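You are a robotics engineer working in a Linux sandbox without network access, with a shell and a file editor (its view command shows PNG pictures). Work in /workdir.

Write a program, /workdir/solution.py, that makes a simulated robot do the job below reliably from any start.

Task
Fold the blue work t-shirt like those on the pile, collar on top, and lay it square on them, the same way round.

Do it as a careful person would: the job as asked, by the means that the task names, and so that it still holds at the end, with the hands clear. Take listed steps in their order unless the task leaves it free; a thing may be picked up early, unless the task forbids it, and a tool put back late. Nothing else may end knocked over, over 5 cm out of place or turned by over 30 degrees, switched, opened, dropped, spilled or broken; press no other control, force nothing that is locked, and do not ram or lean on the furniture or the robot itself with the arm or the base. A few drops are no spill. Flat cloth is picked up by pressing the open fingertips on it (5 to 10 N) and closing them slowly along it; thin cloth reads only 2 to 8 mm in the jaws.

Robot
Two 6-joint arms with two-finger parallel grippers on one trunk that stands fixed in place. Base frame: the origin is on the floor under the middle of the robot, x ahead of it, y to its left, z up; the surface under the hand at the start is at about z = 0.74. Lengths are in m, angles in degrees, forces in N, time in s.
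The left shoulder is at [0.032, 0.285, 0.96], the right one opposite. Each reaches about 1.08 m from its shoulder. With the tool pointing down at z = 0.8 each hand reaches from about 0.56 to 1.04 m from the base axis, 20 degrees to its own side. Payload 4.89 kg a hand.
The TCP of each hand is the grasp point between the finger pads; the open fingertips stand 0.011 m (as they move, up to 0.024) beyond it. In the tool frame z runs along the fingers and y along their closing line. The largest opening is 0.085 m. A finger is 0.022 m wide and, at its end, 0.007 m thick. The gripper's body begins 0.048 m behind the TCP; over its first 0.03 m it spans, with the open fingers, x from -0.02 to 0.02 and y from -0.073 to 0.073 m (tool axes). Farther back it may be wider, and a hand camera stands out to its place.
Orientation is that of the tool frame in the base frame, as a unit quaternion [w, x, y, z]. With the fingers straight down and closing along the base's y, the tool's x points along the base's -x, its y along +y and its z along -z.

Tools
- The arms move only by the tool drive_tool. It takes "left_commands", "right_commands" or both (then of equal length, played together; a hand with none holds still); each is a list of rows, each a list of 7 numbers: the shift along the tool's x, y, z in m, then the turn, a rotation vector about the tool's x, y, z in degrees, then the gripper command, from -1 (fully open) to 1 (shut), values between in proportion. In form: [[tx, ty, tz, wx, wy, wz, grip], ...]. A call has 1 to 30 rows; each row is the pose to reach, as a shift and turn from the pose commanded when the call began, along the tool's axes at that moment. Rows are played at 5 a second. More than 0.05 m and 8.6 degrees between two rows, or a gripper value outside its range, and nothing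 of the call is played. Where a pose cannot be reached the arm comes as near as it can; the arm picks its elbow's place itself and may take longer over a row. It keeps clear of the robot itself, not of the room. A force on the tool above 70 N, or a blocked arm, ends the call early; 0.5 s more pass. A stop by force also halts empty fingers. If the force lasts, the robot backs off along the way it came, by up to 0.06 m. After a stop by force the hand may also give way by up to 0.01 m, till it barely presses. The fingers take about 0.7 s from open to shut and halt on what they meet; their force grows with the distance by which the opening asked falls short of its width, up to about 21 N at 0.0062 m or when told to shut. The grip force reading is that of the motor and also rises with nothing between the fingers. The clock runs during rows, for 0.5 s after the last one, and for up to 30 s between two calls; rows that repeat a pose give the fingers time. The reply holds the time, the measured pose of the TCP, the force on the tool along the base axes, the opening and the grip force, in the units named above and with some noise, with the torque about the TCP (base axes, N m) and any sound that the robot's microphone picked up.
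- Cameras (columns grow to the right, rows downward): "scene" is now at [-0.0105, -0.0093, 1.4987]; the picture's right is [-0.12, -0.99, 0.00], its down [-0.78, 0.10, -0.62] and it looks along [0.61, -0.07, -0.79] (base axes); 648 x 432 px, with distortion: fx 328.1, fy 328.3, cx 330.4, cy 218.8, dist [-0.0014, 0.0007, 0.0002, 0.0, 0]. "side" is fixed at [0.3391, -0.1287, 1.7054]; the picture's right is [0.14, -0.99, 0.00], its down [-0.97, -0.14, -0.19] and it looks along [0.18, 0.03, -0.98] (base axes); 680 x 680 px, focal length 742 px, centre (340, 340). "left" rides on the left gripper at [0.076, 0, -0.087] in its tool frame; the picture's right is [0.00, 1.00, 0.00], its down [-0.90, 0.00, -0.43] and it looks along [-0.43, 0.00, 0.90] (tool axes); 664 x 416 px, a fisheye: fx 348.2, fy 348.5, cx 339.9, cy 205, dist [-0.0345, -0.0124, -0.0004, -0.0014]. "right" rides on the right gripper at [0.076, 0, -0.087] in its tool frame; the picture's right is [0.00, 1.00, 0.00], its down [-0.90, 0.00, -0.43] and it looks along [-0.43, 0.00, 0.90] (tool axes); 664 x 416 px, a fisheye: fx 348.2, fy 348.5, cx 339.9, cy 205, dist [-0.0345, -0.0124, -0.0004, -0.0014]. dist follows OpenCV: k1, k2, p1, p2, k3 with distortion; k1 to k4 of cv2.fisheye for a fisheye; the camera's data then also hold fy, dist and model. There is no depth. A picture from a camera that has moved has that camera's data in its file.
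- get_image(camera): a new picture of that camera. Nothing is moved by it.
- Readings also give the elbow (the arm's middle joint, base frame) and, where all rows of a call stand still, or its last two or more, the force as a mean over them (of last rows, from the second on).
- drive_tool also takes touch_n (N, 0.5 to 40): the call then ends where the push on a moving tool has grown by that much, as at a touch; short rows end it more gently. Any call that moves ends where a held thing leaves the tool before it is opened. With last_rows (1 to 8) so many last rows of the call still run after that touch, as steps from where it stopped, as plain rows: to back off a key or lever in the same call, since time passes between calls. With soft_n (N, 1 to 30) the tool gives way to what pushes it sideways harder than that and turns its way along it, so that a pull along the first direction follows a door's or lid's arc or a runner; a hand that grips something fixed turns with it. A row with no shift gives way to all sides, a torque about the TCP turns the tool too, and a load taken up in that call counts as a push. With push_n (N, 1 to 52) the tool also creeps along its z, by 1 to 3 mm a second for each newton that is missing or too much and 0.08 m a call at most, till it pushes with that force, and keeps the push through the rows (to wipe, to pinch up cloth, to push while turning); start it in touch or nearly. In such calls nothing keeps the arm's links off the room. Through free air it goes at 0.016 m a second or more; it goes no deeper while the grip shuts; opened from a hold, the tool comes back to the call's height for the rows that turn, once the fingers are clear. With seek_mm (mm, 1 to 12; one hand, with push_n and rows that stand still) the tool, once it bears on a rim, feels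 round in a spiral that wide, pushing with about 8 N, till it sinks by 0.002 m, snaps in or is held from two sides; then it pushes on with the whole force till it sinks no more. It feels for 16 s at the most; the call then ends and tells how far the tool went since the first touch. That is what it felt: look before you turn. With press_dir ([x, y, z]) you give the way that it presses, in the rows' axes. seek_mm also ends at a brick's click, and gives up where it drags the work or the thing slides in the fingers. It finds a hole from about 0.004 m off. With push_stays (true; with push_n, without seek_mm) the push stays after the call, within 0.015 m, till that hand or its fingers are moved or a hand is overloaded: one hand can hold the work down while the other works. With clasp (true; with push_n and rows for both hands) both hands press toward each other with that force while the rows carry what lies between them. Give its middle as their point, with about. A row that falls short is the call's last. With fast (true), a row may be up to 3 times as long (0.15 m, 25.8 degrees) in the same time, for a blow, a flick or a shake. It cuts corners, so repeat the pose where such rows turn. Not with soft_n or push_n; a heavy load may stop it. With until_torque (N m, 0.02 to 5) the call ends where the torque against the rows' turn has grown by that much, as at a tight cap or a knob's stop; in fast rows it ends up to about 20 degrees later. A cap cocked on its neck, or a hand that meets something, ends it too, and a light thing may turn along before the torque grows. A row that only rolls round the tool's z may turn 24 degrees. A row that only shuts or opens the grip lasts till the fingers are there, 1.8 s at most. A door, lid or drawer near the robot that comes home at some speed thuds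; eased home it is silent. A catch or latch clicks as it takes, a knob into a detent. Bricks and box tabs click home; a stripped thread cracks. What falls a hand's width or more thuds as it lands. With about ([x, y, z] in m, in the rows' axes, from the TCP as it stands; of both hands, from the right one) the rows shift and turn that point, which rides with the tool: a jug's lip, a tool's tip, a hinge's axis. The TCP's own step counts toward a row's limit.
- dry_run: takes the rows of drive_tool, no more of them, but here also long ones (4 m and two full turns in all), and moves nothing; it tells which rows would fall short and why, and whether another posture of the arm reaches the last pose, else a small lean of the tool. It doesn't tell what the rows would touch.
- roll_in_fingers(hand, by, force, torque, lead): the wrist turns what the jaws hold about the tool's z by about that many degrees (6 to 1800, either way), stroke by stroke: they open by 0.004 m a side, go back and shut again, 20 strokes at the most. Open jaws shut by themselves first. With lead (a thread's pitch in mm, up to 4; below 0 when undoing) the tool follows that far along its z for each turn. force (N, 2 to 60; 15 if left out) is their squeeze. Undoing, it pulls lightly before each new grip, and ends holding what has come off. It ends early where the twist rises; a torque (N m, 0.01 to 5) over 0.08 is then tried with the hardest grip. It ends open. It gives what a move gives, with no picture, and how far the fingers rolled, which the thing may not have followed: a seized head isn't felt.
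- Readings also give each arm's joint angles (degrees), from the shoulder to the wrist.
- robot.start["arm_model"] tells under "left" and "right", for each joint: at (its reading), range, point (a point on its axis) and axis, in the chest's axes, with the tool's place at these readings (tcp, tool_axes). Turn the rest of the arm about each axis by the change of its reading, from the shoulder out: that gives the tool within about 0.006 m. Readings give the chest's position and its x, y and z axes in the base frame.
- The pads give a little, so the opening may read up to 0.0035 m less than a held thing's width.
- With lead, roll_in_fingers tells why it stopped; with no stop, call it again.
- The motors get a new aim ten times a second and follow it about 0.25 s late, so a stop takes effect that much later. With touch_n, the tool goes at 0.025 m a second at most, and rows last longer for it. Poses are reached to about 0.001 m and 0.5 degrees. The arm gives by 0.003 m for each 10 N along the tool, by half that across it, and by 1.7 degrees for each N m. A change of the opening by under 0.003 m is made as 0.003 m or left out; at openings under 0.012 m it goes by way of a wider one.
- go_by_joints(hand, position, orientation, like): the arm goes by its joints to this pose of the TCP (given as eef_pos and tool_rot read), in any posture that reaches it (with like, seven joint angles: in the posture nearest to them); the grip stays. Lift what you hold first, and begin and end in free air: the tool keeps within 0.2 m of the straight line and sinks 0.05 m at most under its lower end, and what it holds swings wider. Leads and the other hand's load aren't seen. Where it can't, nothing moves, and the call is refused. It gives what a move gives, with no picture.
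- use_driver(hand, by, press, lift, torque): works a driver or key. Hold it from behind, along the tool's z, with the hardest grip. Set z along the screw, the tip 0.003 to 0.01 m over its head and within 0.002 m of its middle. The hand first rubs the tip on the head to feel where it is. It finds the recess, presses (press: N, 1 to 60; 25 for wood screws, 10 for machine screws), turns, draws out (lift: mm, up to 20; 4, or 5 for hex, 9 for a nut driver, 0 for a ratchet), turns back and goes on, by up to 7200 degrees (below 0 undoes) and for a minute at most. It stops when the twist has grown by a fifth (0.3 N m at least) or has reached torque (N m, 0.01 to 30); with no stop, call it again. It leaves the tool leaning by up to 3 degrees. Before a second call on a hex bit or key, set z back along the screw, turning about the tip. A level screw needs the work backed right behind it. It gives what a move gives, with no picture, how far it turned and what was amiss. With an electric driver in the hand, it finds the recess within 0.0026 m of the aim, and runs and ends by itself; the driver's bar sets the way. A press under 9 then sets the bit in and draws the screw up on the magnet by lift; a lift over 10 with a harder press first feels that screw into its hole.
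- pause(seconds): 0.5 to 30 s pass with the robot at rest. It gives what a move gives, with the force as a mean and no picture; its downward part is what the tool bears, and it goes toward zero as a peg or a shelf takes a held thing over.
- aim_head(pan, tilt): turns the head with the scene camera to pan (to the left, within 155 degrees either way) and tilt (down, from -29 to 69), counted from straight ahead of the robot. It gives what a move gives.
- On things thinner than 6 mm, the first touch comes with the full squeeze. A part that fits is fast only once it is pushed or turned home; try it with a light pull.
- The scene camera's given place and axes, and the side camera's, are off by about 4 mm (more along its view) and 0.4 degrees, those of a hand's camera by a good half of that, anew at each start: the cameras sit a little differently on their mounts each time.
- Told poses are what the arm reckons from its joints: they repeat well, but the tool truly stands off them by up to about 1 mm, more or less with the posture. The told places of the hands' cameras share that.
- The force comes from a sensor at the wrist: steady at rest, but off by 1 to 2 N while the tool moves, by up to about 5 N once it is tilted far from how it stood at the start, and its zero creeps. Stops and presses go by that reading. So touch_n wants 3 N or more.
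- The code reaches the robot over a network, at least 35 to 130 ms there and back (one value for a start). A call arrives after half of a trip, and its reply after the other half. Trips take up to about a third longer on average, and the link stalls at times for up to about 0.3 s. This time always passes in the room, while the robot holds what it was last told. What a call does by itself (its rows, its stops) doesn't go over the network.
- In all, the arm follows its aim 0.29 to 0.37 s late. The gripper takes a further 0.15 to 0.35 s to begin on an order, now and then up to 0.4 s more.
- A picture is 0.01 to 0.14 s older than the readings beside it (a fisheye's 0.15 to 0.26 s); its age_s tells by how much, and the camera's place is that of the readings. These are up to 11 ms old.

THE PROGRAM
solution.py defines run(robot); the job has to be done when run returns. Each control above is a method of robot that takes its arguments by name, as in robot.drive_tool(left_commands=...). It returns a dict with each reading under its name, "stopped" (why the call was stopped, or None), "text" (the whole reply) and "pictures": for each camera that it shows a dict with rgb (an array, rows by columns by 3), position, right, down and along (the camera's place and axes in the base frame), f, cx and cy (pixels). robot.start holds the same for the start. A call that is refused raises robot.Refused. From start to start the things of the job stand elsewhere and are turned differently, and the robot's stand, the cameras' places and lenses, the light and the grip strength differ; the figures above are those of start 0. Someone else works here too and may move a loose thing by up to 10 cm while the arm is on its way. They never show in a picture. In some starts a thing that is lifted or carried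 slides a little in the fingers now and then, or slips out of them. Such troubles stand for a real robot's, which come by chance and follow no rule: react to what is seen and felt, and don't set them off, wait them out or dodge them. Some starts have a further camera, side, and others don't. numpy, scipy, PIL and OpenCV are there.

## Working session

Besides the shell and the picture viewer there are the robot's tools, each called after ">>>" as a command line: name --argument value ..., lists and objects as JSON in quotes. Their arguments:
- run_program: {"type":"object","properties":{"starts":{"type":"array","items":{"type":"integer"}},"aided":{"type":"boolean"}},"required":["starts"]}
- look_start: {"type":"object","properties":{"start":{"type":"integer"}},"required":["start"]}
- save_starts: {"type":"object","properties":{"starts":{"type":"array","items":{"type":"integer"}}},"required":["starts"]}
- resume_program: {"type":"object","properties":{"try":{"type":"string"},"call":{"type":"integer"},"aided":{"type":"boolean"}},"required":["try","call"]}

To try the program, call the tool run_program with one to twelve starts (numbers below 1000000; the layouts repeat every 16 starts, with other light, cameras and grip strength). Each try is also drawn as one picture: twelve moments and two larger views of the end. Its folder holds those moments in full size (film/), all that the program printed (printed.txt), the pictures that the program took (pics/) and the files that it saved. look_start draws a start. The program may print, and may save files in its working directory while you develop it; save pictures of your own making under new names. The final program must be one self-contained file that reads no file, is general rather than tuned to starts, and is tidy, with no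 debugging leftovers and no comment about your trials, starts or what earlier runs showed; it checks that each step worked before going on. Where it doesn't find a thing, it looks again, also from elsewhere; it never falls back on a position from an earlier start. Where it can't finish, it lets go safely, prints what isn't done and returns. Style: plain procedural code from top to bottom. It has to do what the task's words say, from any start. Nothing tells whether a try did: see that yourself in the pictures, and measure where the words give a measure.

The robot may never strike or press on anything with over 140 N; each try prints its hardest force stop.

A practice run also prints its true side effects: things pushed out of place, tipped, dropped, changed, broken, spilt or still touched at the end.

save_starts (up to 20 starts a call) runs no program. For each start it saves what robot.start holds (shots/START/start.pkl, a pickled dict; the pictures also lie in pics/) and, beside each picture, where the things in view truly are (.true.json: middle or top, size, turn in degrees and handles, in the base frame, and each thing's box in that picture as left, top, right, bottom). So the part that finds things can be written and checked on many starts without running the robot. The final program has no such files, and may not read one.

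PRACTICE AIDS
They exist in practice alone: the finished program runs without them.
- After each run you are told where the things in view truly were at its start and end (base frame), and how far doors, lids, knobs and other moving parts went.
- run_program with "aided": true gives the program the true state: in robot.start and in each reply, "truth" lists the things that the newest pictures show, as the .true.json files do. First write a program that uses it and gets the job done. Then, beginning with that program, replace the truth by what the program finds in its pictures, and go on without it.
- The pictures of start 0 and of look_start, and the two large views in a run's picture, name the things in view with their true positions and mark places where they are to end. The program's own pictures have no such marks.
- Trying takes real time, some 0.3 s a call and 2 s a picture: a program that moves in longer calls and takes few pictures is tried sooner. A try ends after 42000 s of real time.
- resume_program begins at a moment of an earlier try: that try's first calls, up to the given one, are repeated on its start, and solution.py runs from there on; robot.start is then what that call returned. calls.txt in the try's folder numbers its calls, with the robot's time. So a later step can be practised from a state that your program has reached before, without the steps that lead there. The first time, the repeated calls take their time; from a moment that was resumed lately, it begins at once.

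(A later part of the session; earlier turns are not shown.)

```bash
cd /workdir && cat dev/fold.py
```

```text
# ---------------------------------------------------------------- folding

def in_hand():
    """Where the fingertips are over the bench, and how the tools are turned."""
    return {h: fingertips(h)[:2] for h in HANDS}, {h: pose(h)[1] for h in HANDS}


def set_free(way, width, sweep, sink=0.0, floor=TABLE):
    """Open the fingers so that those behind stay in place, sweep the cloth's end open along the way, sinking a little, and rise."""
    tips, turns = {h: fingertips(h) for h in HANDS}, in_hand()[1]
    for sweep in sweep * np.array([1, 0.85, 0.7, 0.5]):
        ends = carrying({h: tips[h] + at(way * (width / 2 + sweep), 0) for h in HANDS}, turns, way, 0, floor)
        if ends:
            break
    else:
        raise Trouble("there is no room to let go")
    note("sweep", sweep, *[f"{h} {turns[h][:, 2].round(2)} {ends[h][1][:, 2].round(2)}" for h in HANDS])  #dbg

    def finger(h, R, opened, on, up):
        return tips[h] + at(way * (opened / 2 + on), up + opened / 2 * abs(R[2, 1])) - R[:, 2] * fingertip(opened), R, opened

    move({h: [finger(h, turns[h], s * width, 0, 0) for s in (0.5, 1, 1)] + [finger(h, ends[h][1], width, sweep, up) for up in (-sink, 0.012, 0.05)]
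          for h in HANDS}, step=0.015)


def strip_x():
    return max(S["bench"]["front"] + FOLDED_WIDTH / 2 + 0.025, 0.61)


def long_edge(pic, fit, side):
    """The far (1) or near (-1) edge of the shirt."""
    toward = heading(fit[2])
    return edge_line(edge_scan(pic, placed(between([0.06 * side, 0.08], [0.06 * side, 0.6], 40), fit), side * leftward(toward), TABLE + 0.006), toward)


def fold_near_side(fit, corner, tip, far):
    """Draw the shirt nearer by its sleeve and hem corner and fold them over onto the back; returns the strip's fit."""
    inward = heading(fit[2] + 90)
    if not take_hold({"left": (tip, inward, 0.04), "right": (corner, heading(fit[2] + 135), 0.04)}, 15, S["near width"], S["near inset"], {h: inward for h in HANDS}):
        raise Trouble("the near side could not be taken")
    starts, turns = in_hand()
    flap = {h: (crossing(far, (starts[h], inward)) - starts[h]) @ inward - S["width"] for h in HANDS}
    pull = max(placed([0, 0.3], fit)[0] - strip_x(), 0.03)
    starts = {h: starts[h] - inward * pull + leftward(inward) * OUT[h] * 0.006 for h in HANDS}
    carry([({h: at(starts[h] + inward * pull * s, TABLE + 0.012) for h in HANDS}, turns, inward) for s in (0.9, 0.0)], 0.03)
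    fit = np.array([*(fit[:2] - inward * pull), fit[2]])
    middle = at(placed([0, 0.3], fit), TABLE)
    pic = head_picture(middle)
    far, toward = long_edge(pic, fit, 1)
    inward = leftward(toward)
    note("far fold", far, bearing(toward), "fit", fit, "flap", *flap.values())  #dbg
    topview("pulled", pic, lines=[[far - toward * 0.3, far + toward * 0.3]])  #dbg

    def swung(angle, short, up):
        tips = {h: at(starts[h] + inward * (flap[h] * (1 - np.cos(np.radians(angle))) - short[h]),
                      TABLE + up + S["near arc"] * flap[h] * np.sin(np.radians(angle))) for h in HANDS}
        return tips, turns, inward, S["near tip"] * angle / 180

    short = {"left": 0.05, "right": 0.035}
    carry([swung(a, {h: short[h] * a / 180 for h in HANDS}, 0.012 + 0.01 * a / 180) for a in (40, 75, 110, 145, 180)], 0.03)
    pic = head_picture(middle)
    near = long_edge(pic, fit, -1)
    for h in HANDS:
        short[h] -= np.clip(2 * ((far - crossing(near, (starts[h], inward))) @ inward - S["width"]), 0, 0.06)
    note("near fold", near[0], bearing(near[1]), "short", *short.values())  #dbg
    topview("rolled", pic, lines=[[far - toward * 0.3, far + toward * 0.3], [near[0] - near[1] * 0.3, near[0] + near[1] * 0.3]])  #dbg
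    carry([swung(180, short, 0.015)], 0.02)
    set_free(inward, 0.03, S["near sweep"])
    return np.array([*(far - inward * S["width"] / 2 + toward * ((fit[:2] - far) @ toward)), bearing(toward)])


def inspect_strip(guess):
    """The fit and the length of the shirt with its sides folded in."""
    pics = look_along(guess, {"left": [0, 0.16], "right": [0, 0.65]}, 0.085)
    topview("strip", pics["right"], other=pics["left"])  #dbg
    toward, outward = heading(guess[2]), leftward(heading(guess[2]))
    edges = {}
    for side in (1, -1):
        edges[side] = np.concatenate([edge_scan(pics[h], placed(between([0.03 * side, a], [0.03 * side, b], 16), guess), side * outward)
                                      for h, a, b in (("left", 0.07, 0.3), ("right", 0.44, 0.63))])
        note("strip side", side, [(round(float((p - guess[:2]) @ toward), 2), round(float((p - guess[:2]) @ outward), 3)) for p in edges[side][::3]])  #dbg
    lines = [edge_line(edges[side], toward) for side in (1, -1)]
    axis = ((lines[0][0] + lines[1][0]) / 2, unit(lines[0][1] + lines[1][1]))
    tops = edge_scan(pics["left"], placed(between([-0.11, 0.1], [0.11, 0.1], 45), guess), -toward)
    if len(tops) < 10:
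        raise Trouble("the collar is not in sight")
    fit = np.array([*(axis[0] + axis[1] * np.percentile((tops - axis[0]) @ axis[1], 5)), bearing(axis[1])])
    length = np.linalg.norm(crossing(hem_line(pics["right"], fit, -0.09, 0.09), axis) - fit[:2])
    note("strip", fit, "length", length, "width", (lines[0][0] - lines[1][0]) @ outward)  #dbg
    halves = np.abs((np.concatenate(list(edges.values())) - fit[:2]) @ leftward(axis[1]))
    note("halves", np.percentile(halves, [0, 10, 50, 90, 100]))  #dbg
    if np.percentile(np.abs(halves - FOLDED_WIDTH / 2), 90) > S["strip tol"] or abs(length - LENGTH) > 0.035:
        raise Trouble("the sides do not lie folded in evenly")
    return fit, length, [np.median((edges[side][-4:] - fit[:2]) @ leftward(axis[1])) for side in (1, -1)]


def hem_stations(fit, length, pull, starts):
    """The way of the hands that hold the hem: up, on by the pull, and over till they hover short of the shoulders."""
    way, start = -heading(fit[2]), (starts["left"] + starts["right"]) / 2
    part = length / 2 - 0.06
    path = [(0.0, 0.03)] + [(0.08 - on, 0.2) for on in np.linspace(min(pull, 0.08), pull, int(pull / 0.1) + 1)]
    path += [(part * (1 + along) - pull, up * part) for along, up in ((-0.3, 0.88), (0.2, 0.85), (0.5, 0.58), (0.7, 0.3))]
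    return [({h: at(starts[h] + unit(starts[h] - start) * S["pull"] / 2 + way * along, TABLE + up) for h in HANDS},
             {h: down(fit[2] + 90) for h in HANDS}, way) for along, up in path]


def find_shoulders(guess, span):
    """The middle between the points of the shoulders' edge that lie so far apart, as the hands above them see it."""
    toward, found = heading(guess[2]), []
    for h in HANDS:
        pic, outward = picture(h), OUT[h] * leftward(toward)
        save(h + "_look", pic["rgb"][..., ::-1])  #dbg
        side = edge_scan(pic, placed(between([0.09 * OUT[h], 0.06], [0.09 * OUT[h], 0.12]), guess), outward, TABLE + 0.008, 0.09)
        across = np.median((side - guess[:2]) @ outward) - (S["width"] - span) / 2 if len(side) else span / 2
        top = edge_scan(pic, placed(between([(across - 0.01) * OUT[h], 0.08], [(across + 0.01) * OUT[h], 0.08]), guess), -toward, reach=0.13)
        if len(top) < 3:
            raise Trouble("the shoulders are not in sight")
        found.append(np.median(top, 0))
    note("shoulders", *found, "guess", placed([0, top_edge(span / 2)], guess))  #dbg
    return np.mean(found, 0)


def fold_hem(fit, length, sides):
    """Lay the hem over the sleeves up to the shoulders and take those into the jaws as well; returns the length from there to the fold."""
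    way = -heading(fit[2])
    ways, yaws = {h: way for h in HANDS}, {h: fit[2] + 90 for h in HANDS}
    pull = max(fit[1] - max(left_end(S["pile"]) + 0.4, 0.33), 0.0)
    targets = {h: (placed([side - OUT[h] * S["hem side"], length], fit), way, 0) for h, side in zip(HANDS, sides)}
    if not take_hold(targets, 0, S["hem width"], S["hem inset"], ways, 0.0, yaws):
        raise Trouble("the hem could not be taken")
    starts = in_hand()[0]
    span = np.linalg.norm(starts["left"] - starts["right"])
    note("hem pull", pull)  #dbg
    carry(hem_stations(fit, length, pull, starts), 0.04)
    middle = find_shoulders(np.array([*(fit[:2] - way * pull), fit[2]]), span) - way * S["deep"]
    width = S["deep"] + S["over"]
    goals = grasp_turns({h: (middle + way * width / 2 - OUT[h] * leftward(way) * span / 2, way) for h in HANDS}, 0, ways, yaws)
    if not goals:
        raise Trouble("the shoulders are out of reach")
    path = [(-0.025, 0.04, 0.0), (0.0, 0.018, 0.0)] + [(0.0, 0.012, s * width) for s in (0.33, 0.67, 1, 1)]
    if move({h: [(touching(xy + way * (on + (opened - width) / 2), R, opened, up), R, opened) for on, up, opened in path] for h, (xy, R) in goals.items()}, 0.025):
        raise Trouble("the hem could not be set down")
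    watch_hands("open")  #dbg
    pinch(goals, width, {h: -way for h in HANDS}, S["last raised"], (0.003, -0.001))
    move({h: [(pose(h)[0] + 0.004 * UP, pose(h)[1])] for h in HANDS}, rest=1)
    watch_hands("pinched")  #dbg
    return (length - S["hem inset"] - S["hem width"] / 2 - S["deep"] - top_edge(span / 2)) / 2 - 0.01


def watch_hands(name):  #dbg
    for h in HANDS: save(h + "_" + name, picture(h)["rgb"][..., ::-1])  #dbg


def watch(name, point):  #dbg
    pic = head_picture(point)  #dbg
    save("head_" + name, pic["rgb"][..., ::-1])  #dbg
    if "side" in S["robot"].start["pictures"] or S.get("side"): save("side_" + name, S["robot"].get_image(camera="side")["pictures"]["side"]["rgb"][..., ::-1])  #dbg


# ---------------------------------------------------------------- the pile

def above_pile(fit):
    travel({"right": (*spot("right", at(placed([0, -0.17], fit), PILE_TOP + 0.36), fit[2]), 0.085)}, 0.2)
    return picture("right")


def measure_pile(guess):
    """The pile's middle and the bearing of its collar end, from the right hand's camera above it."""
    fit = np.array(guess, float)
    for attempt in range(3):
        pic = above_pile(fit)
        axis = heading(fit[2])
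        try:
            sides = [edge_line(edge_scan(pic, placed(between([0.04 * s, -0.1], [0.04 * s, 0.1]), fit), s * leftward(axis), PILE_TOP - 0.01, 0.24), axis) for s in (1, -1)]
            near = edge_line(edge_scan(pic, placed(between([-0.12, -0.08], [0.12, -0.08], 20), fit), -axis, PILE_TOP - 0.01, 0.24), leftward(axis))
        except Trouble as t:
            note("pile trouble", t)  #dbg
            fit[:2] -= 0.04 * axis
            continue
        axis = unit(sides[0][1] + sides[1][1] - leftward(near[1]))
        corners = [crossing(side, near) for side in sides]
        found = np.array([*(np.mean(corners, 0) + axis * FOLDED_LENGTH / 2), bearing(axis)])
        width = np.linalg.norm(corners[0] - corners[1])
        note("pile seen", found, width, S.get("piletruth"))  #dbg
        if np.linalg.norm(found[:2] - fit[:2]) < 0.05 and abs(width - FOLDED_WIDTH) < 0.04:
            return found
        fit = found
    raise Trouble("the pile cannot be made out")


def slide_pile(goal, tilt):
    """Push the pile sideways to the goal with both open fingertips against its foot."""
    start = S["pile"]
    side = -np.sign((goal[:2] - start[:2]) @ leftward(heading(start[2])))

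    def finger(fit, gap, up):
        R = down(fit[2] - 90 * side, tilt)
        return touching(placed([side * (FOLDED_WIDTH / 2 + 0.011 + gap), 0], fit), R, 0.08, up), R, 0.08

    travel({"right": finger(start, 0.035, 0.12)}, 0.2, 0)
    move({"right": [finger(start, 0.035, 0.06), finger(start, 0.035, 0.006), finger(start, 0.005, 0.006)] + [finger(start + (goal - start) * s, 0, 0.006) for s in (0.25, 0.5, 0.75, 1)]}, step=0.025)
    move({"right": [finger(goal, 0.03, 0.008), finger(goal, 0.04, 0.16)]})
    S["pile"] = measure_pile(goal)


def hanging_at(middle, height, angle, span, turns, floor=TABLE):
    """Poses that hold the packet's shoulders level about a middle, its collar end at this bearing; the turns are those for bearing 0."""
    tips = {h: at(middle + OUT[h] * leftward(heading(angle)) * span / 2, height) for h in HANDS}
    return tips, {h: turned(UP, angle) @ turns[h] for h in HANDS}, heading(angle), S["last tip"], floor


def draping(pile, span, turns, hang):
    """Poses that let the hanging packet down over the near edge of the pile and lay it on."""
    path = [(-0.02, hang + 0.03), (-0.02, hang - 0.02), (0.4 * hang, 0.75 * hang), (0.75 * hang, 0.4 * hang), (hang - 0.03, 0.05), (hang, S["last up"])]
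    return [hanging_at(placed([0, along - hang + S["jaws"]], pile), PILE_TOP + up, pile[2], span + S["pull"], turns, PILE_TOP) for along, up in path]


def pile_in_reach(pile):
    """The nearest place to the left at which both hands can lay the shirt on the pile without leaning far."""
    turns = {h: down(S["last yaw"][h]) for h in HANDS}
    for shift in [0.0, *np.arange(0.04, 0.7, 0.03)]:
        for turn in sorted({0.0, *np.clip([5 - pile[2], 22 - pile[2]], 0, 120 * shift)}):
            trial = pile + [-0.12 * shift * (pile[2] > 0), max(shift - 0.02, 0), turn]
            end = carrying(*hanging_at(placed([0, 0.16], trial), PILE_TOP + 0.01, trial[2], 0.24, turns, PILE_TOP))
            if end and end["left"][1][2, 2] < -np.cos(np.radians(S["lean"])) and all(carrying(*way) for way in draping(trial, 0.24, turns, 0.29)):
                return pile + [0, shift, turn]
    raise Trouble("the pile is out of reach")


def lay_on_pile(angle, hang):
    """Lift the packet, whose fold lies at this bearing from the hands, and let it down on the pile with its other face up."""
    way = heading(angle)
    starts, turns = in_hand()
    start, span = (starts["left"] + starts["right"]) / 2, np.linalg.norm(starts["left"] - starts["right"])
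    turns = {h: turned(UP, -angle) @ turns[h] for h in HANDS}
    ways = draping(S["pile"], span, turns, hang)
    goal, turn = np.mean(list(ways[0][0].values()), 0)[:2], wrap(S["pile"][2] - angle)
    note("last grip", start, span, hang)  #dbg
    rise = [hanging_at(start + way * d * hang, TABLE + up, angle, span + S["pull"], turns) for d, up in ((0.0, 0.03), (0.25, 0.65 * hang), (0.6, hang + 0.07))]
    start = start + way * 0.6 * hang
    carry(rise + [hanging_at(start + (goal - start) * s, TABLE + hang + 0.07, angle + turn * s, span + S["pull"], turns) for s in np.arange(1, 7) / 7] + ways[:1], 0.04, 3)
    watch_hands("over")  #dbg
    S["stacked"] = True
    carry(ways[1:], 0.025)
    watch_hands("down")  #dbg
    set_free(heading(S["pile"][2]), 0.035, S["last sweep"], S["last sink"], PILE_TOP)
    watch_hands("free")  #dbg


def top_view(z):
    """The outline of the pile and the cells of the print on top of it, across and along the pile from its middle."""
    pic = above_pile(S["pile"])
    save("pile", pic["rgb"][..., ::-1])  #dbg
    steps = np.arange(-0.28, 0.28, 0.002)
    places = np.stack(np.meshgrid(steps, steps, indexing="ij"), -1)
    cloth, seen, tone = lookup(pic, level(placed(places, S["pile"]), z))
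    found = blobs(cloth, 5000)
    if not found:
        raise Trouble("the pile is not in sight")
    return places[found[0]], places[print_on(found[0], seen, tone)]


def stroke(start, shift):
    """Press both fingertips of the right hand lightly on the top layer at this place on the pile and draw it along."""
    R = down(S["pile"][2])
    first, last = (touching(placed(place, S["pile"]), R, 0.08, PILE_TOP - TABLE) for place in (start, start + shift))
    travel({"right": (first + 0.08 * UP, R, 0.08)}, 0.16, 0)
    move({"right": [(first + 0.014 * UP, R)]})
    play(rows({"right": [(first - 0.004 * UP, R)]}, 0.002), touch_n=3.0)
    watch_hands("press")  #dbg
    play(rows({"right": [(at(last, pose("right")[0][2]), R)]}, 0.008), push_n=S["press"])
    watch_hands("drawn")  #dbg
    move({"right": [(last + 0.08 * UP, R)]})


def draw_collar(before):
    """Draw the top layer smooth till its print lies over that of the shirt below."""
    off = top_view(PILE_TOP + 0.015)[1].mean(0) - before.mean(0) - [0, 0.004]
    note("draw", off)  #dbg
    stroke(np.array([0, FOLDED_LENGTH / 2 - S["neck"]]) + off, -off)


def inspect_stack(before):
    """Check that nothing juts out over the pile and that the print lies where that of the shirt below did."""
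    cloth, light = top_view(PILE_TOP + 0.012)
    jut = (np.abs(cloth).max(0) - [FOLDED_WIDTH / 2, FOLDED_LENGTH / 2]).max()
    note("stack", cloth.min(0), cloth.max(0), "print", len(light), len(before), np.median(light, 0) if len(light) else 0, np.median(before, 0))  #dbg
    if jut > S["jut tol"] or len(light) < 0.6 * len(before) or np.abs(np.median(light, 0) - np.median(before, 0)).max() > S["jut tol"]:
        raise Trouble("the shirt does not lie square on the pile")
```

```bash
cd /workdir && cat dev/exp.py dev/res.py dev/grip.py
```

```text
def settings():  #dbg
    S.update(lays=0, until=330, first="right", taut=4.0, drag=0.14, drop=0.1, width=0.276, length=0.37, pull=0.008, lean=45, deep=0.056, over=0.006, jaws=0.078, press=4.0, neck=0.03)  #dbg
    S.update({"near width": 0.03, "near inset": 0.02, "near arc": 0.6, "near tip": 30, "near sweep": 0.04,  #dbg
              "hem side": 0.028, "hem width": 0.03, "hem inset": 0.018, "hem tip": 20, "hem sweep": 0.04,  #dbg
              "last width": 0.084, "last side": 0.116, "last raised": 0.003, "last tip": 10, "last up": 0.016, "last sweep": 0.065, "last sink": 0.008, "last short": 0.004,  #dbg
              "far tol": 0.025, "strip tol": 0.025, "packet tol": 0.03, "jut tol": 0.03,  #dbg
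              "last yaw": {"left": 90, "right": 90}})  #dbg


# ---------------------------------------------------------------- the job

def fold_and_stack():
    """One go at the whole job, from a shirt that lies anyhow on the bench."""
    stack(*inspect_strip(fold_near_side(*spread_out())))


def stack(strip, length, sides):
    S["pile"] = measure_pile(S["pile"])
    if S["home"] is None:
        S["home"] = S["pile"]
    goal = pile_in_reach(S["pile"])
    note("pile goal", goal)  #dbg
    if goal[1] > S["pile"][1]:
        slide_pile(goal, 0)
    before = top_view(PILE_TOP)[1]
    lay_on_pile(strip[2], fold_hem(strip, length, sides))
    withdraw(["left"])
    draw_collar(before)
    inspect_stack(before)


def put_down():
    """Bring a shirt that is still held, or that lies on the pile, back to the free part of the bench."""
    if S["stacked"] and not any(holds(h) for h in HANDS):
        withdraw(HANDS)
        for place in ([0, 0], [0.08, -0.12], [-0.08, -0.12]):
            goals = grasp_turns({"right": (placed(place, S["pile"]), heading(0))}, 90)
            if goals and not holds("right") and not hover(goals, 0.045):
                pinch(goals, 0.04, {"right": np.zeros(2)}, PILE_TOP - TABLE + 0.003)
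    S["stacked"] = False
    hand = next((h for h in HANDS if holds(h)), None)
    if hand:
        let_go([OTHER[hand]])
        travel({OTHER[hand]: park(OTHER[hand])})
        S["shirt"] = np.array([strip_x() + 0.05, work_y(0.6)])
        move({hand: [spot(hand, at(xy, TABLE + up)) for xy, up in ((pose(hand)[0], 0.6), (S["shirt"], 0.7), (S["shirt"], 0.12))]})
        withdraw([hand])


def return_pile():
    """Push the pile back to where it stood."""
    for _ in range(2):
        if S["home"] is not None and abs((S["home"] - S["pile"])[:2] @ leftward(heading(S["home"][2]))) > 0.025:
            withdraw(["left"])
            slide_pile(S["home"], 40)


def goes_well(step):
    """Do a step; says what went wrong with it, if anything did."""
    try:
        step()
    except (Trouble, S["robot"].Refused) as trouble:
        print("Trouble:", trouble)
        note("TROUBLE", trouble)  #dbg
        return False
    return True


def find_things():
    S["shirt"] = survey()


def run(robot):
    begin(robot)
    settings()  #dbg
    if robot.start["time_s"] > 1: return resumed()  #dbg
    if not goes_well(find_things):
        print("Not done: the shirt is neither folded nor on the pile.")
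        return
    done = goes_well(fold_and_stack)
    while not done and time_left():
        goes_well(put_down)
        goes_well(return_pile)
        withdraw(HANDS)
        done = goes_well(fold_and_stack)
    if any(holds(h) for h in HANDS):
        goes_well(put_down)
    if not goes_well(return_pile):
        print("Not done: the pile may not be back in its place.")
    withdraw(HANDS)
    watch("end", at(S["pile"], TABLE))  #dbg
    print("The shirt lies folded on the pile." if done else "Not done: the shirt does not lie neatly folded on the pile.")


def resumed():
    S.update(pile=np.array([0.539, -0.483, -6.34]), bench={'front': 0.208, 'back': 0.994, 'left': 0.781, 'right': -0.926}, side=True)
    goes_well(lambda: stack(*inspect_strip(np.array([0.642, 0.464, -90.856]))))
    withdraw(HANDS)
    watch("end", at(S["pile"], TABLE))

# ---------------------------------------------------------------- taking hold of cloth

ANY_TIP = 0.1


def left_end(pile):
    return placed([FOLDED_WIDTH / 2, 0], pile)[1] + FOLDED_LENGTH / 2 * abs(heading(pile[2])[1])


def work_y(span):
    """Where along the bench something so wide lies clear of the pile and best in reach of both hands."""
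    return float(max(min(0.0, S["bench"]["left"] - 0.1 - span / 2), left_end(S["pile"]) + 0.04 + span / 2))


def on_pile(xy):
    """The places on the bench that the pile covers or hides from the head."""
    d, axis = xy - S["pile"][:2], heading(S["pile"][2])
    return (np.abs(d @ axis - 0.03) < FOLDED_LENGTH / 2 + 0.06) & (np.abs(d @ leftward(axis) + 0.02) < FOLDED_WIDTH / 2 + 0.05)


def on_bench(xy):
    bench = S["bench"]
    return (xy[..., 0] > bench["front"] - 0.1) & (xy[..., 0] < bench["back"] + 0.2) & (xy[..., 1] < bench["left"] + 0.05) & ~on_pile(xy)


def shirt_in(pic):
    """The shirt's patch on the bench (or None), the cells that the picture shows, and their tones."""
    cloth, seen, tone = lookup(pic, level(GRID, TABLE + 0.004))
    free = on_bench(GRID)
    found = blobs(cloth & free, 0.004 / CELL ** 2)
    return (found[0] if found else None), seen & free, tone


def see_shirt(near):
    """The shirt on the bench as the head sees it."""
    for y in (near[1], near[1] + 0.4, near[1] - 0.4):
        pic = head_picture([near[0], y, TABLE])
        shirt, seen, tone = shirt_in(pic)
        if shirt is not None:
            S["dbgpic"] = pic  #dbg
            S["shirt"] = GRID[shirt].mean(0)
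            return shirt, seen, tone
    raise Trouble("the shirt is not in sight")


def farthest(points, way, depth=0.012):
    along = points @ way
    return points[(along > along.max() - depth) & (np.linalg.norm(points - points[along.argmax()], axis=1) < 0.04)].mean(0)


def touching(xy, R, width, up):
    """The TCP's place when the lowest point of the fingertips is so far above the bench at xy."""
    return at(xy, TABLE + up + 0.011 * abs(R[2, 0])) - R[:, 2] * fingertip(width)


def grasps(hand, xy, yaw, leeway, exact=False):
    """The ways in which a hand can put both fingertips on the bench at xy, the jaws closing about across yaw."""
    pan, found = bearing(xy - FOOT[hand][:2]), []
    pan = yaw if exact else pan + np.clip(wrap(yaw_of(pose(hand)[1]) - pan), -45, 45)
    for turn in range(-leeway, leeway + 1, 15):
        for tilt in range(-40, 41, 10):
            R = down(pan + wrap(yaw + turn - pan, 180), tilt)
            if xy[0] - 0.03 * abs(R[0, 1]) > S["bench"]["front"] + 0.005 and all(reaches(hand, touching(xy, R, 0.04, up), R) for up in (0, 0.12)):
                found.append((abs(turn) + 1.2 * abs(tilt), touching(xy, R, 0.04, 0.03), R))
    return found


def grasp_turns(targets, leeway, ways=None, yaws=None):
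    """Places and turns of the tools for the targets (point, inward) at which the arms keep apart, or None."""
    places = {h: np.maximum(target[0], [S["bench"]["front"] + 0.018, -9]) for h, target in targets.items()}
    options = {h: [(0, *pose(h))] for h in HANDS}
    for h, inner in toward_other(places).items():
        options[h] = grasps(h, places[h] + 0.018 * inner, yaws[h] if yaws else bearing(ways[h]) + 90 if ways else bearing(targets[h][1]), leeway, bool(yaws))
    poses = best_pair(options, 0.045, lambda h, p, R: (p + 0.09 * UP * (h in targets), R))
    return poses and {h: (places[h], poses[h][1]) for h in targets}


def hover(goals, width):
    """Bring open hands above their goals (place, turn)."""
    return travel({h: (touching(xy, R, width, 0.12), R, width) for h, (xy, R) in goals.items()})


def toward_other(places):
    """For two hands at work close together, the way from each to the other; else nothing."""
    near = len(places) == 2 and np.linalg.norm(places["left"] - places["right"]) < 0.3
    return {h: unit(places[OTHER[h]] - places[h])[:2] if near else np.zeros(2) for h in places}


def pinch(goals, width, inner, raised=0.0, descent=(0.04, 0.008, 0.002, -0.001)):
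    """Press the open fingertips on the cloth and close them along the bench; a finger on a hand's inner side stays in place."""
    if move({h: [(touching(xy, R, width, up + raised), R, width) for up in descent] for h, (xy, R) in goals.items()}):
        return
    parts = (0.75, 0.5, 0.25, 0.0, 0.0) if any(inner[h].any() for h in goals) else (0.6, 0.0)
    if play({h: [(touching(xy + inner[h] * width * (1 - s) / 2, R, s * width, raised - 0.001 * (s > 0)), R, s * width) for s in parts] for h, (xy, R) in goals.items()}):
        set_jaws(goals, 0.0)


def close_look(hand, point, inward, corner):
    """Where the hand's camera finds an edge or a corner that was seen from afar: (point, inward) or None."""
    pic = picture(hand)
    steps = np.arange(-0.12, 0.12, 0.0015)
    area = point + np.stack(np.meshgrid(steps, steps, indexing="ij"), -1)
    found = corner and blobs(lookup(pic, level(area, TABLE + 0.004))[0] & (np.linalg.norm(area - point, axis=-1) < corner + 0.02), 150)
    if found:
        points = area[found[0]]
        end = farthest(points, -inward, 0.004)
        if np.linalg.norm(end - point) < corner:
            return end, unit(points[np.linalg.norm(points - end, axis=1) < 0.035].mean(0) - end)
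    if 0 < corner < ANY_TIP:
        return None
    ends = edge_scan(pic, between(*(point + 0.06 * inward + s * leftward(inward) for s in (-0.012, 0.012)), 7), -inward, reach=0.11)
    return (np.median(ends, 0), inward) if len(ends) > 2 else None


def take_hold(targets, leeway=90, width=0.04, inset=0.014, ways=None, raised=0.0, yaws=None):
    """Pinch with each hand its target (point on the outline, inward, search radius for a corner or 0 for an edge).

    The jaws close along the edge, or else along the hand's way, which makes the pinch a hinge."""
    for deeper in (0.0, 0.004, 0.008):
        goals = grasp_turns(targets, leeway, ways, yaws)
        if not goals:
            note("no grasp", targets)  #dbg
            return False
        let_go(targets)
        if hover(goals, max(width, 0.045)):
            return False
        found = {h: close_look(h, *target) for h, target in targets.items()}
        for h in targets: note("target", h, *targets[h], "->", *(found[h] or ()))  #dbg
        if not all(found.values()):
            return False
        for h, (point, inward) in found.items():
            depth = inset / max(inward @ ways[h], 0.7) if ways else inset + 0.004 * (targets[h][2] > 0)
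            found[h] = (point + inward * (depth + deeper), inward)
        goals = grasp_turns(found, leeway, ways, yaws)
        if not goals:
            return False
        pinch(goals, width, ways or toward_other({h: xy for h, (xy, _) in goals.items()}), raised)
        targets = {h: target for h, target in targets.items() if not holds(h)}
        if not targets:
            return True
    return False


def let_go(hands):
    if any(S["jaw"][h] < 0.02 for h in hands):
        set_jaws(hands, 0.045)


def withdraw(hands):
    """Open, rise clear of the cloth and go aside."""
    let_go(hands)
    travel({h: park(h) for h in hands}, 0.16, 0)


def look_along(fit, stations, width, height=0.27):
    """The hands' pictures from above the shirt, so far down from its top, looking toward the collar."""
    let_go(stations)
    travel({h: (*spot(h, at(placed(place, fit), TABLE + height), fit[2] + 180), width) for h, place in stations.items()})
    return {h: picture(h) for h in stations}
```

```bash
cd /workdir && cat dev/shape.py dev/survey.py dev/spread.py
```

```text
# ---------------------------------------------------------------- the shirt's shape

# Half of the flat shirt's outline from the middle of the neck to the middle of the hem: across, down from the top.
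PATTERN = np.array([(0, 0.018), (0.025, 0.016), (0.05, 0.01), (0.072, 0), (0.21, 0.064), (0.372, 0.155), (0.3, 0.277),
                    (0.24, 0.262), (0.238, 0.675), (0, 0.675)])
HALF_BODY, LENGTH = PATTERN[-2]
FOLDED_WIDTH, FOLDED_LENGTH, PILE_TOP = 0.286, 0.372, TABLE + 0.04


def along_line(corners, gap):
    """Evenly spaced points on a chain of straight lines."""
    run = np.concatenate([[0], np.cumsum(np.linalg.norm(np.diff(corners, axis=0), axis=1))])
    s = np.linspace(0, run[-1], int(run[-1] / gap) + 1)
    return np.stack([np.interp(s, run, corners[:, k]) for k in (0, 1)], -1)


def both_halves(points):  #dbg
    return np.concatenate([points[::-1] * [-1, 1], points])  #dbg


def placed(points, fit):
    """Pattern points on the bench for a fit (x, y of the top's middle, bearing toward the hem)."""
    points, toward = np.asarray(points, float), heading(fit[2])
    return np.asarray(fit[:2]) + points[..., :1] * leftward(toward) + points[..., 1:] * toward


def outline(shirt):
    contour = max(cv2.findContours(shirt.astype(np.uint8), cv2.RETR_EXTERNAL, cv2.CHAIN_APPROX_NONE)[0], key=len)[:, 0]
    points = ndimage.gaussian_filter1d(GRID[contour[:, 1], contour[:, 0]], 1.0, axis=0, mode="wrap")
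    return along_line(np.concatenate([points, points[:1]]), 0.004)[:-1]


def bends(edge, reach=5):
    """The angle by which the outline turns at each point, positive at outer corners."""
    before, after = edge - np.roll(edge, reach, 0), np.roll(edge, -reach, 0) - edge
    return np.degrees(np.arctan2(before[:, 0] * after[:, 1] - before[:, 1] * after[:, 0], (before * after).sum(1)))


def match_collar(shirt, seen, guess, across):
    """The fit, near a guess, at which this stretch of the top edge lies on the outline, and how far it is off."""
    edge = (shirt ^ grown(shirt, 1)) & ~grown(~seen, 1)
    depth = (ndimage.distance_transform_edt(~edge) * np.where(shirt, 1, -1) - 0.5) * CELL
    line = along_line(np.concatenate([PATTERN[5:0:-1] * [-1, 1], PATTERN[:6]]), 0.008)
    line = line[(line[:, 0] > across[0]) & (line[:, 0] < across[1])]
    points, wanted = np.concatenate([line, line + [0, 0.012]]), np.repeat([0, 0.011], len(line))
    best = np.array(guess, float)
    for reach, step, turn in ((0.11, 0.005, 4.0), (0.006, 0.001, 0.5)):
        shifts = np.stack(np.meshgrid(*[np.arange(-reach, reach + 1e-6, step)] * 2), -1).reshape(-1, 2)
        found = []
        for angle in best[2] + turn * np.arange(-8, 9):
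            cells = (placed(points, [*best[:2], angle]) + shifts[:, None] - GRID[0, 0]) / CELL
            miss = np.minimum(np.abs(ndimage.map_coordinates(depth, cells.transpose(2, 0, 1), order=1, cval=-1) - wanted), 0.01).mean(1)
            found.append((miss.min(), *(best[:2] + shifts[miss.argmin()]), angle))
        error, *best = min(found)
    return np.array(best), error


def top_edge(across):
    return float(np.interp(abs(across), *PATTERN[:6].T))


def print_on(cloth, seen, tone):
    """The cells of the light print within a patch of cloth."""
    inner = ~grown(~cloth, 3) & seen
    return inner & (tone[..., 0] > np.median(tone[..., 0][cloth]) + 0.55)


def edge_scan(pic, starts, way, z=TABLE + 0.004, reach=0.2):
    """Where lines from these points along way leave the cloth; lines that the picture does not settle are dropped."""
    steps = np.arange(0, reach + 0.03, 0.001)
    cloth, seen, _ = lookup(pic, level(starts[:, None] + steps[:, None] * way, z))
    bare = ndimage.minimum_filter1d(seen, 11, axis=1, origin=-5) & ndimage.minimum_filter1d(~cloth, 31, axis=1, origin=-15)
    ends = bare.argmax(1)
    good = bare.any(1) & (ends > 3) & cloth[np.arange(len(starts)), ends - 2]
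    return (starts + steps[ends, None] * way)[good]


def edge_line(points, way):
    """A straight line through most of these points, running along way: (point, direction)."""
    if len(points) < 4:
        raise Trouble("an edge of the cloth is not in sight")
    s, d = points @ way, points @ leftward(way)
    i, j = np.triu_indices(len(s), len(s) // 3)
    slope = np.median((d[j] - d[i]) / (s[j] - s[i]))
    return way * s.mean() + leftward(way) * np.median(d - slope * (s - s.mean())), unit(way + slope * leftward(way))


def hem_line(pic, fit, start, end):
    toward = heading(fit[2])
    return edge_line(edge_scan(pic, placed(between([start, LENGTH - 0.1], [end, LENGTH - 0.1], 20), fit), toward), leftward(toward))


def crossing(first, second):
    return first[0] + first[1] * np.linalg.solve(np.column_stack([first[1], -second[1]]), second[0] - first[0])[0]


def between(a, b, count=12):
    return np.linspace(a, b, count)


# ---------------------------------------------------------------- the bench and what is on it

def bench_edges(pic, seed):
    """Note the first straight colour edges in each direction from a point on the bench."""
    cloth, seen, tone = lookup(pic, level(GRID, TABLE))
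    tone = cv2.GaussianBlur(tone * np.float32([1, 4, 2]), (0, 0), 1)
    tone[grown(cloth | ~seen, 7)] = np.nan
    i, j = cell_of(seed)
    for name, axis, way in (("front", 0, -1), ("back", 0, 1), ("right", 1, -1), ("left", 1, 1)):
        band = tone[:, max(j - 100, 0):j + 100] if axis == 0 else tone[max(i - 50, 0):i + 130].transpose(1, 0, 2)
        jumps = np.linalg.norm(band[6:] - band[:-6], axis=-1)
        strong = np.nan_to_num(jumps) > 0.22
        valid = np.isfinite(jumps).sum(1)
        edge = (valid > 30) & (strong.sum(1) > 0.6 * valid)
        order = np.arange((i, j)[axis], len(jumps)) if way > 0 else np.arange((i, j)[axis] - 6, -1, -1)
        blind = np.cumsum(valid[order] <= 30) * CELL
        found = order[edge[order] & (blind < 0.03)]
        if len(found):
            value = GRID[0, 0, axis] + (found[0] + 3 + 2 * way) * CELL
            S["bench"][name] = (min if way > 0 else max)(value, S["bench"].get(name, value))


def box_of(points):
    """Middle, long axis, length and width of the smallest rectangle round some points."""
    middle, size, angle = cv2.minAreaRect(np.asarray(points, np.float32))
    return np.array(middle, float), heading(angle + (90 if size[0] < size[1] else 0)), max(size), min(size)


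def pile_fit(patch, views):
    """The pile's middle and the bearing of its collar end, toward which the yellow of the print lies from the white."""
    middle, axis = box_of(GRID[patch])[:2]
    _, seen, tone = max(views, key=lambda v: print_on(patch, *v[1:]).sum() if (v[1] & patch).sum() > 0.7 * patch.sum() else 0)
    light = print_on(patch, seen, tone)
    if light.sum() < 20:
        raise Trouble("the print on the pile is not in sight")
    blue = tone[..., 2][light]
    lead = -np.mean((blue - blue.mean()) * (GRID[light] @ axis))
    note("lead", lead, light.sum())  #dbg
    return np.array([*middle, bearing(axis * np.sign(lead))])


def survey():
    """Find the bench's edges, the pile and the loose shirt; returns the place of the shirt."""
    pics = [picture(c, S["robot"].start) for c in ("scene", "left", "right") if c in S["robot"].start["pictures"]]
    scenes = pics[:1]
    ways = {"left": [park("left")], "right": [(*spot("right", [0.5, -0.3, 1.2]), 0.045)]}
    for attempt in range(6):
        move(ways)
        scenes += [head_picture([0.7, y, TABLE]) for y in (0.4, -0.35)]
        pics += scenes[-2:] + [picture("right")]
        views = [lookup(pic, level(GRID, TABLE + 0.02)) for pic in pics]
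        seen = np.any([v[1] for v in views], 0)
        cloth = seen & np.all([v[0] | ~v[1] for v in views], 0)
        found = blobs(cloth, 0.004 / CELL ** 2)
        whole = [b for b in found if (grown(b, 3) & ~seen).sum() < 60 and b.sum() * CELL ** 2 > 0.02]
        fill = [b.sum() * CELL ** 2 / np.prod(box_of(GRID[b])[2:]) for b in whole]
        note("survey", [(np.round(GRID[b].mean(0), 3).tolist(), round(b.sum() * CELL ** 2, 3)) for b in found], np.array(fill))  #dbg
        if len(whole) >= 2 and max(fill) > 0.85:
            S["pile"] = pile_fit(whole.pop(int(np.argmax(fill))), views)
            heap = GRID[whole[0]].mean(0)
            for pic in scenes:
                bench_edges(pic, heap)
            note("pile", S["pile"], "bench", {k: round(float(v), 3) for k, v in S["bench"].items()})  #dbg
            if {"front", "back", "left"} <= set(S["bench"]):
                return heap
        unseen = [grown(b, 3) & ~seen for b in found]
        unseen = [GRID[u].mean(0) for u in unseen if u.sum() >= 60]
        goal = unseen[0] if unseen else np.array([0.55, (-0.6, 0.0)[attempt % 2]])
        ways = {"right": [spot("right", at(goal + [0.05, 0], 1.15))], "left": [spot("left", [0.55, (0.3, 0.7)[attempt % 2], 1.1])]}
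        if attempt == 2:
            pics = []
    raise Trouble("the shirt, the pile and the bench were not all found")


# ---------------------------------------------------------------- opening the shirt up

AHEAD = {"left": 0.0, "right": 0.0}


def hanging(hands):
    """How far the shirt hangs below the hands; None where they have lost it."""
    top = np.mean([pose(h)[0] for h in hands], 0)
    pic = head_picture(top - UP * 0.3)
    ys = [pose(h)[0][1] for h in hands]
    y, depth = np.meshgrid(np.arange(min(ys) - 0.13, max(ys) + 0.13, 0.004), np.arange(0.0, top[2] - TABLE + 0.05, 0.004))
    sheet = np.stack([0 * y + top[0], y, top[2] - depth], -1)
    cloth, seen, tone = lookup(pic, sheet)
    sight = sheet - pic["position"]
    behind = pic["position"] + sight * (TABLE - pic["position"][2]) / np.minimum(sight[..., 2:], -0.01)
    found = blobs(cloth & ~on_pile(behind[..., :2]), 300)
    if not found or not all(holds(h) for h in hands):
        return None
    note("hanging", float(depth[found[0]].max()), print_on(found[0], seen, tone).sum(), max(ys) - min(ys))  #dbg
    return float(depth[found[0]].max())


def first_grip():
    """Take a pointed lobe of the heap."""
    shirt, seen, _ = see_shirt(S["shirt"])
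    for hand in (S["first"], OTHER[S["first"]]):
        R = leaned(hand, at(S["shirt"] - [0.08, 0], TABLE + 0.3), down(), 20)
        if R is not None:
            move({hand: [(at(S["shirt"] - [0.08, 0], TABLE + 0.3), R, 0.085)], OTHER[hand]: [park(OTHER[hand])]}, step=0.08, rest=1)
            close = shirt_in(picture(hand))
            if close[0] is not None and (close[0] & shirt).sum() > 0.6 * shirt.sum():
                shirt, seen = close[:2]
            break
    edge = outline(shirt)
    bend, blind = bends(edge), grown(~seen, 4)
    middle = box_of(edge)[0]
    tips = [k for k in np.flatnonzero(bend >= ndimage.maximum_filter1d(bend, 11, mode="wrap")) if not blind[cell_of(edge[k])]]
    tips.sort(key=lambda k: abs(wrap(bearing(edge[k] - middle) + 130)) + max(0, 60 - bend[k]))
    note("tips", [(round(bearing(edge[k] - middle)), round(bend[k])) for k in tips])  #dbg
    for k in tips:
        inward = leftward(unit(edge[(k + 6) % len(edge)] - edge[k - 6]))
        if any(np.linalg.norm(edge[k] - p) < 0.03 for p in S["tried"]):
            continue
        for hand in (S["first"], OTHER[S["first"]]):
            if grasps(hand, edge[k], bearing(inward), 90):
                if np.linalg.norm(pose(OTHER[hand])[0] - park(OTHER[hand])[0]) > 0.05:
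                    withdraw([OTHER[hand]])
                S["tried"].append(edge[k])
                return take_hold({hand: (edge[k], inward, 0.02 if bend[k] > 40 else 0)})
    S["tried"] = []
    return False


def second_grip(hand):
    """Let the shirt hang from one hand, trail its lowest tip on the bench and take that; returns the length between."""
    free, side = OTHER[hand], OUT[hand]
    x, y = max(S["bench"]["front"] + 0.11, 0.55), min(work_y(0.6), 0.22) + 0.08 * (hand == "right")
    p = pose(hand)[0]
    let_go([free])
    move({hand: [spot(hand, at(p, max(p[2], 1.0))), spot(hand, [x, y + 0.1 * side, 1.3]), spot(hand, [x, y + 0.1 * side, 1.56])],
          free: [spot(free, at(pose(free)[0], 1.05)), park(free), park(free)]}, step=0.08, rest=2)
    depth = hanging([hand])
    if depth is None:
        return None
    S["shirt"], way = np.array([x, y]), [spot(hand, [x, y - 0.03 * side, TABLE + depth + 0.04])]
    for aside, lower in ((0.3, 0.22), (0.36, 0.36)):
        move({hand: way + [spot(hand, [x, y + aside * side, TABLE + max(depth - lower, 0.15)])]}, step=0.06)
        way = []
        cloth = lookup(head_picture([x, y, TABLE]), level(GRID, TABLE + 0.004))[0]
        found = blobs(cloth & on_bench(GRID) & (np.abs(GRID[..., 0] - x) < 0.2), 0.002 / CELL ** 2)
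        if found and take_hold({free: (farthest(GRID[np.any(found, 0)], np.array([0, -side])), np.array([0, side]), ANY_TIP)}):
            S["newer"] = free
            return min(depth - 0.08, np.linalg.norm(pose("left")[0] - pose("right")[0]) + 0.15)
        withdraw([free])
    return None


def lift_and_stretch(span, yaws, drop):
    """Raise both hands before the head, the right one lower by drop, and draw them apart till the cloth between them is taut."""
    x, y = max(S["bench"]["front"], 0.5), min(work_y(span), 0.3)
    z = {h: 1.4 + OUT[h] * drop / 2 for h in HANDS}
    ends = {h: spot(h, [x, y + OUT[h] * 0.42, z[h]], yaws[h]) for h in HANDS}
    starts = {h: pose(h)[0] for h in HANDS}
    goals = {h: np.array([x, y + OUT[h] * span / 2, z[h]]) for h in HANDS}
    middle = {h: spot(h, at((starts[h] + goals[h]) / 2, max(1.1, max(p[2] for p in starts.values()))),
                      yaws[h] + wrap(yaw_of(pose(h)[1]) - yaws[h]) / 2) for h in HANDS}
    lean = {h: max((ends[h][1], spot(h, goals[h], yaws[h])[1]), key=lambda R: R[2, 2]) for h in HANDS}
    move({h: [middle[h], (goals[h], lean[h])] for h in HANDS}, step=0.07, rest=1)
    if not both_hold():
        return False
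    move({h: [(ends[h][0], lean[h])] for h in HANDS}, step=0.02, touch_n=S["taut"])
    return both_hold()


def lay_start():
    return max(S["bench"]["front"] - 0.08, 0.27)


def farthest_reach(y, height, yaws):
    """How far ahead both hands can hold the cloth at these places along the bench."""
    x = S["bench"]["back"] - 0.08
    while x > 0.6 and any(leaned(h, [x, y[h], TABLE + height], down(yaws[h]), 60) is None for h in HANDS):
        x -= 0.01
    return x


def lay_end(depth):
    """Lower the lower part of the hanging shirt on the bench and trail it some way, so that its end lies open."""
    span = pose("left")[0][1] - pose("right")[0][1] - 0.015
    middle = work_y(max(span + 0.06, 0.66))
    y = {h: middle + OUT[h] * span / 2 for h in HANDS}
    x0, end = lay_start(), max(S["bench"]["front"] + 0.09, 0.42)
    x1 = min(farthest_reach(y, 0.25, AHEAD), end + depth - 0.05)
    height = float(np.clip(1.15 * depth - 0.92 * (x1 - end), 0.07, 0.4))
    stations = np.linspace([x0, depth + 0.03], [x1, height], 4)
    move({h: [spot(h, [x, y[h], TABLE + up]) for x, up in stations] for h in HANDS}, step=0.06)
    S["shirt"] = np.array([end + 0.15, middle])


def hem_corners(shirt, seen, depth):
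    """The two corners of the laid shirt's near end, if that is straight and wide enough to be the hem.

    The side below the newer hold lies open; the other may be tucked under, which will do for the left one."""
    points = GRID[shirt]
    points = points[points[:, 0] < points[:, 0].min() + 0.17]
    left, right = (farthest(points, heading(a), 0.004) for a in (135, -135))
    along, width = unit(right - left), np.linalg.norm(right - left)
    edge = (outline(shirt) - left) @ np.array([along, leftward(along)]).T
    edge = edge[(edge[:, 0] > 0.03) & (edge[:, 0] < width - 0.03) & (edge[:, 1] < 0.1)]
    if len(edge) < 10 or not 0.31 < width < 0.51 or depth < 0.46:
        return None
    rough = np.abs(edge[:, 1] - np.polyval(np.polyfit(*edge.T, 2), edge[:, 0])).max()
    note("hem?", width, rough, np.abs(edge[:, 1]).max(), along, S["newer"], grown(~seen, 4)[cell_of(left)])  #dbg
    if rough > 0.013 or np.abs(edge[:, 1]).max() > 0.056 or abs(along[0]) > 0.34:
        return None
    if width < 0.43 and grown(~seen, 4)[cell_of(left)]:
        return right - along * min(width + 0.05, 0.43), right
    return (left, right) if width > 0.43 or (S["newer"] == "right" and depth > 0.51) else None


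def next_grip(shirt, hem):
    """Take the near end of the laid shirt: both corners where it is the hem, else its tip; returns the length held."""
    tip = farthest(GRID[shirt], heading(180))
    choices = [{h: (tip, heading(0), ANY_TIP)} for h in (OTHER[S["newer"]], S["newer"])]
    if hem:
        choices.insert(0, {h: (corner, heading(-45 * OUT[h]), 0.06) for h, corner in zip(HANDS, hem)})
    topview("hem" if hem else "tip", S["dbgpic"], hem or [tip])  #dbg
    targets = next((c for c in choices if grasp_turns(c, 90)), None)
    if targets is None or not take_hold(targets):
        withdraw([h for h in HANDS if not holds(h)] or [S["newer"]])
        return None
    S["newer"] = next(iter(targets))
    line = pose("left")[0] - pose("right")[0]
    return np.hypot(line[1], abs(line[0]) + abs(line[2])) - (0.0 if len(targets) == 2 else 0.07)


def hem_to_side(shirt):
    """With the shirt laid collar first from its hem, move the left hand to the shoulder below the right."""
    edge = outline(shirt)
    peak = farthest(edge, heading(-168), 0.002)
    shoulder = edge[(np.abs(np.linalg.norm(edge - peak, axis=1) - 0.085) + (edge[:, 1] > peak[1])).argmin()]
    topview("collar", S["dbgpic"], [peak, shoulder])  #dbg
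    if shoulder[0] - peak[0] > 0.07 or not 0.07 < peak[1] - pose("right")[0][1] < 0.26:
        note("no shoulder", peak, shoulder)  #dbg
        return False
    x = max(pose("right")[0][0] - 0.13, shoulder[0] + 0.27)
    move({h: [spot(h, [x, pose(h)[0][1] - 0.01 * OUT[h], TABLE + 0.08])] for h in HANDS}, step=0.06)
    let_go(["left"])
    move({"right": [spot("right", pose("right")[0] + [-0.02, -0.1, 0.03])],
          "left": [spot("left", pose("left")[0] + [-0.06, 0, 0.08])]}, step=0.06)
    return take_hold({"left": (shoulder, leftward(unit(shoulder - peak)), 0)}, 60)


def find_side():
    """Pass the shirt from hold to hold till the right hand has a corner of the hem and the left the shoulder of that side."""
    span = hem = None
    while time_left():
        S["lays"] += 1  #dbg
        if span is None or not both_hold():
            if not any(holds(h) for h in HANDS) and not first_grip():
                withdraw(HANDS)
                continue
            hem, span = None, second_grip("left" if holds("left") else "right")
        depth = span and lift_and_stretch(span, AHEAD, 0.0) and hanging(HANDS)
        span = None
        if not depth:
            continue
        width = pose("left")[0][1] - pose("right")[0][1]
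        by_hem = hem and depth > 0.55 and 0.3 < width < 0.53
        lay_end(depth)
        shirt, seen, _ = see_shirt(S["shirt"])
        hem = hem_corners(shirt, seen, depth)
        if (by_hem or not hem and depth > 0.64 and 0.41 < width < 0.53) and both_hold() and hem_to_side(shirt):
            return
        if both_hold():
            span = next_grip(shirt, hem)
    raise Trouble("the shirt could not be opened up")


def lay_side(depth, yaws, beyond):
    """Lay the shirt that hangs by a side with its collar to the left, that side folded over on top; returns its fit.

    The right hand holds the hem so far beyond the side's fold. The shirt is trailed a little toward its
    collar, which keeps the free corner of the hem from curling."""
    span = np.linalg.norm(fingertips("left") - fingertips("right")) - 0.006
    drop = fingertips("left")[2] - fingertips("right")[2]
    top = max(left_end(S["pile"]) + 0.11 + LENGTH, min(0.3, S["bench"]["left"] - 0.08))
    y, x0 = {"left": top - 0.03, "right": top - 0.03 - span}, lay_start()
    fold = max(x0 + S["drag"], S["bench"]["front"] + 0.03) + PATTERN[:, 0].max() + FOLDED_WIDTH / 2
    fold = min(fold, farthest_reach(y, 0.05, yaws) - beyond / 2)
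    ways = {}
    for h, extra in (("left", 0.0), ("right", beyond)):
        first, last = [x0, y[h] - 0.14 * (fold - x0), depth + 0.03 + OUT[h] * drop / 2], [fold + extra - 0.012, y[h] - OUT[h] * 0.003, 0.04]
        path = [*np.linspace(first, last, 4), [fold, y[h] - OUT[h] * 0.01, max(0.7 * extra, 0.02)], [fold - extra, y[h] - OUT[h] * 0.016, 0.012]]
        ways[h] = [spot(h, np.add(p, [0, 0, TABLE + 0.012]), yaws[h]) for p in path]
        ways[h] = [(p - R[:, 2] * fingertip(0.0) - 0.012 * UP, R) for p, R in ways[h]]
    move({h: way[:4] for h, way in ways.items()}, step=0.06)
    move({h: way[4:] for h, way in ways.items()}, step=0.03)
    S["shirt"] = np.array([fold - FOLDED_WIDTH / 2, top - LENGTH / 2])
    return np.array([fold - FOLDED_WIDTH / 2, top, -90.0])


def inspect_side(guess):
    """Let go and look at a shirt laid with its collar to the left.

    Returns its fit, the near corner of the hem, the near sleeve's tip, the far fold, whether the print shows,
    and how far it is from lying flat, 1 being what will just do."""
    pics = look_along(guess, {"left": [-0.08, 0.19], "right": [-0.08, 0.78]}, 0.085)
    top, seen, tone = shirt_in(pics["left"])
    bottom = shirt_in(pics["right"])[0]
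    if top is None or bottom is None:
        raise Trouble("the shirt did not come to lie open")
    fit, error = match_collar(top, seen, guess, (-0.2, 0.06))
    corner, tip = farthest(GRID[bottom], heading(guess[2] - 45), 0.004), farthest(GRID[top], heading(guess[2] - 95), 0.004)
    face_up = (print_on(top, seen, tone) & (np.linalg.norm(GRID - placed([0, 0.19], fit), axis=-1) < 0.11)).sum() > 30
    fit[2] = bearing(corner - fit[:2]) + np.degrees(np.arctan2(HALF_BODY, LENGTH))
    inward = heading(fit[2] + 90)
    far = np.concatenate([edge_scan(pics[h], placed(between([0.05, a], [0.05, b], 16), fit), inward) for h, a, b in (("left", 0.07, 0.3), ("right", 0.52, 0.65))])
    faults = np.array([(error - 0.0025) / 0.0012, (np.linalg.norm(corner - fit[:2]) - np.hypot(HALF_BODY, LENGTH)) / 0.03,
                       np.linalg.norm(tip - placed(PATTERN[5] * [-1, 1], fit)) / 0.045, wrap(fit[2] - guess[2]) / 10,
                       np.abs((far - fit[:2]) @ inward - FOLDED_WIDTH / 2).max(initial=0) / S["far tol"]])
    faults[0], faults[4] = max(faults[0], 0), min(faults[4], 2)
    note("far", (far[::3] - fit[:2]) @ inward)  #dbg
    note("side", fit, "guess", guess, "faults", faults, "face", face_up, error)  #dbg
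    topview("rough" if np.abs(faults).max() > 1 else "front" if face_up else "flat", pics["left"], [corner, tip], [placed(both_halves(PATTERN), fit)], other=pics["right"])  #dbg
    return fit, corner, tip, far, face_up, np.abs(faults).max()


def spread_out():
    """Bring the shirt to lie flat, print down, collar to the left and the far side folded in.

    Lifting it by the line of the near side's fold and laying it again turns it over, folds that side and smooths it."""
    while True:
        find_side()
        span, beyond = LENGTH - 0.07, HALF_BODY - 0.012 - FOLDED_WIDTH / 2
        yaws = {"left": np.clip(wrap(yaw_of(pose("left")[1]) - 90), -150, 90), "right": 45.0}
        for lay in range(7):
            S["lays"] += 1  #dbg
            depth = lift_and_stretch(span, yaws, S["drop"] - beyond) and hanging(HANDS)
            if not depth:
                break
            fit, corner, tip, far, face_up, fault = inspect_side(lay_side(depth, yaws, beyond))
            if lay and fault < 1 and not face_up:
                return fit, corner, tip, edge_line(far, heading(fit[2]))
            if S["now"]["time_s"] > S["until"] + 80: raise Trouble("no time")  #dbg
            if fault > 2.3:
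                withdraw(HANDS)
                take_hold({"left": (tip, heading(0), ANY_TIP)})
                break
            if not take_hold({"left": (placed([-FOLDED_WIDTH / 2 - 0.005, top_edge(FOLDED_WIDTH / 2)], fit), heading(fit[2] - 20), 0),
                              "right": (placed([-FOLDED_WIDTH / 2, LENGTH], fit), -heading(fit[2]), 0)}, 45):
                break
            span, beyond = np.linalg.norm(fingertips("left") - fingertips("right")), 0.0
            yaws = {h: yaw_of(pose(h)[1]) for h in HANDS}
```

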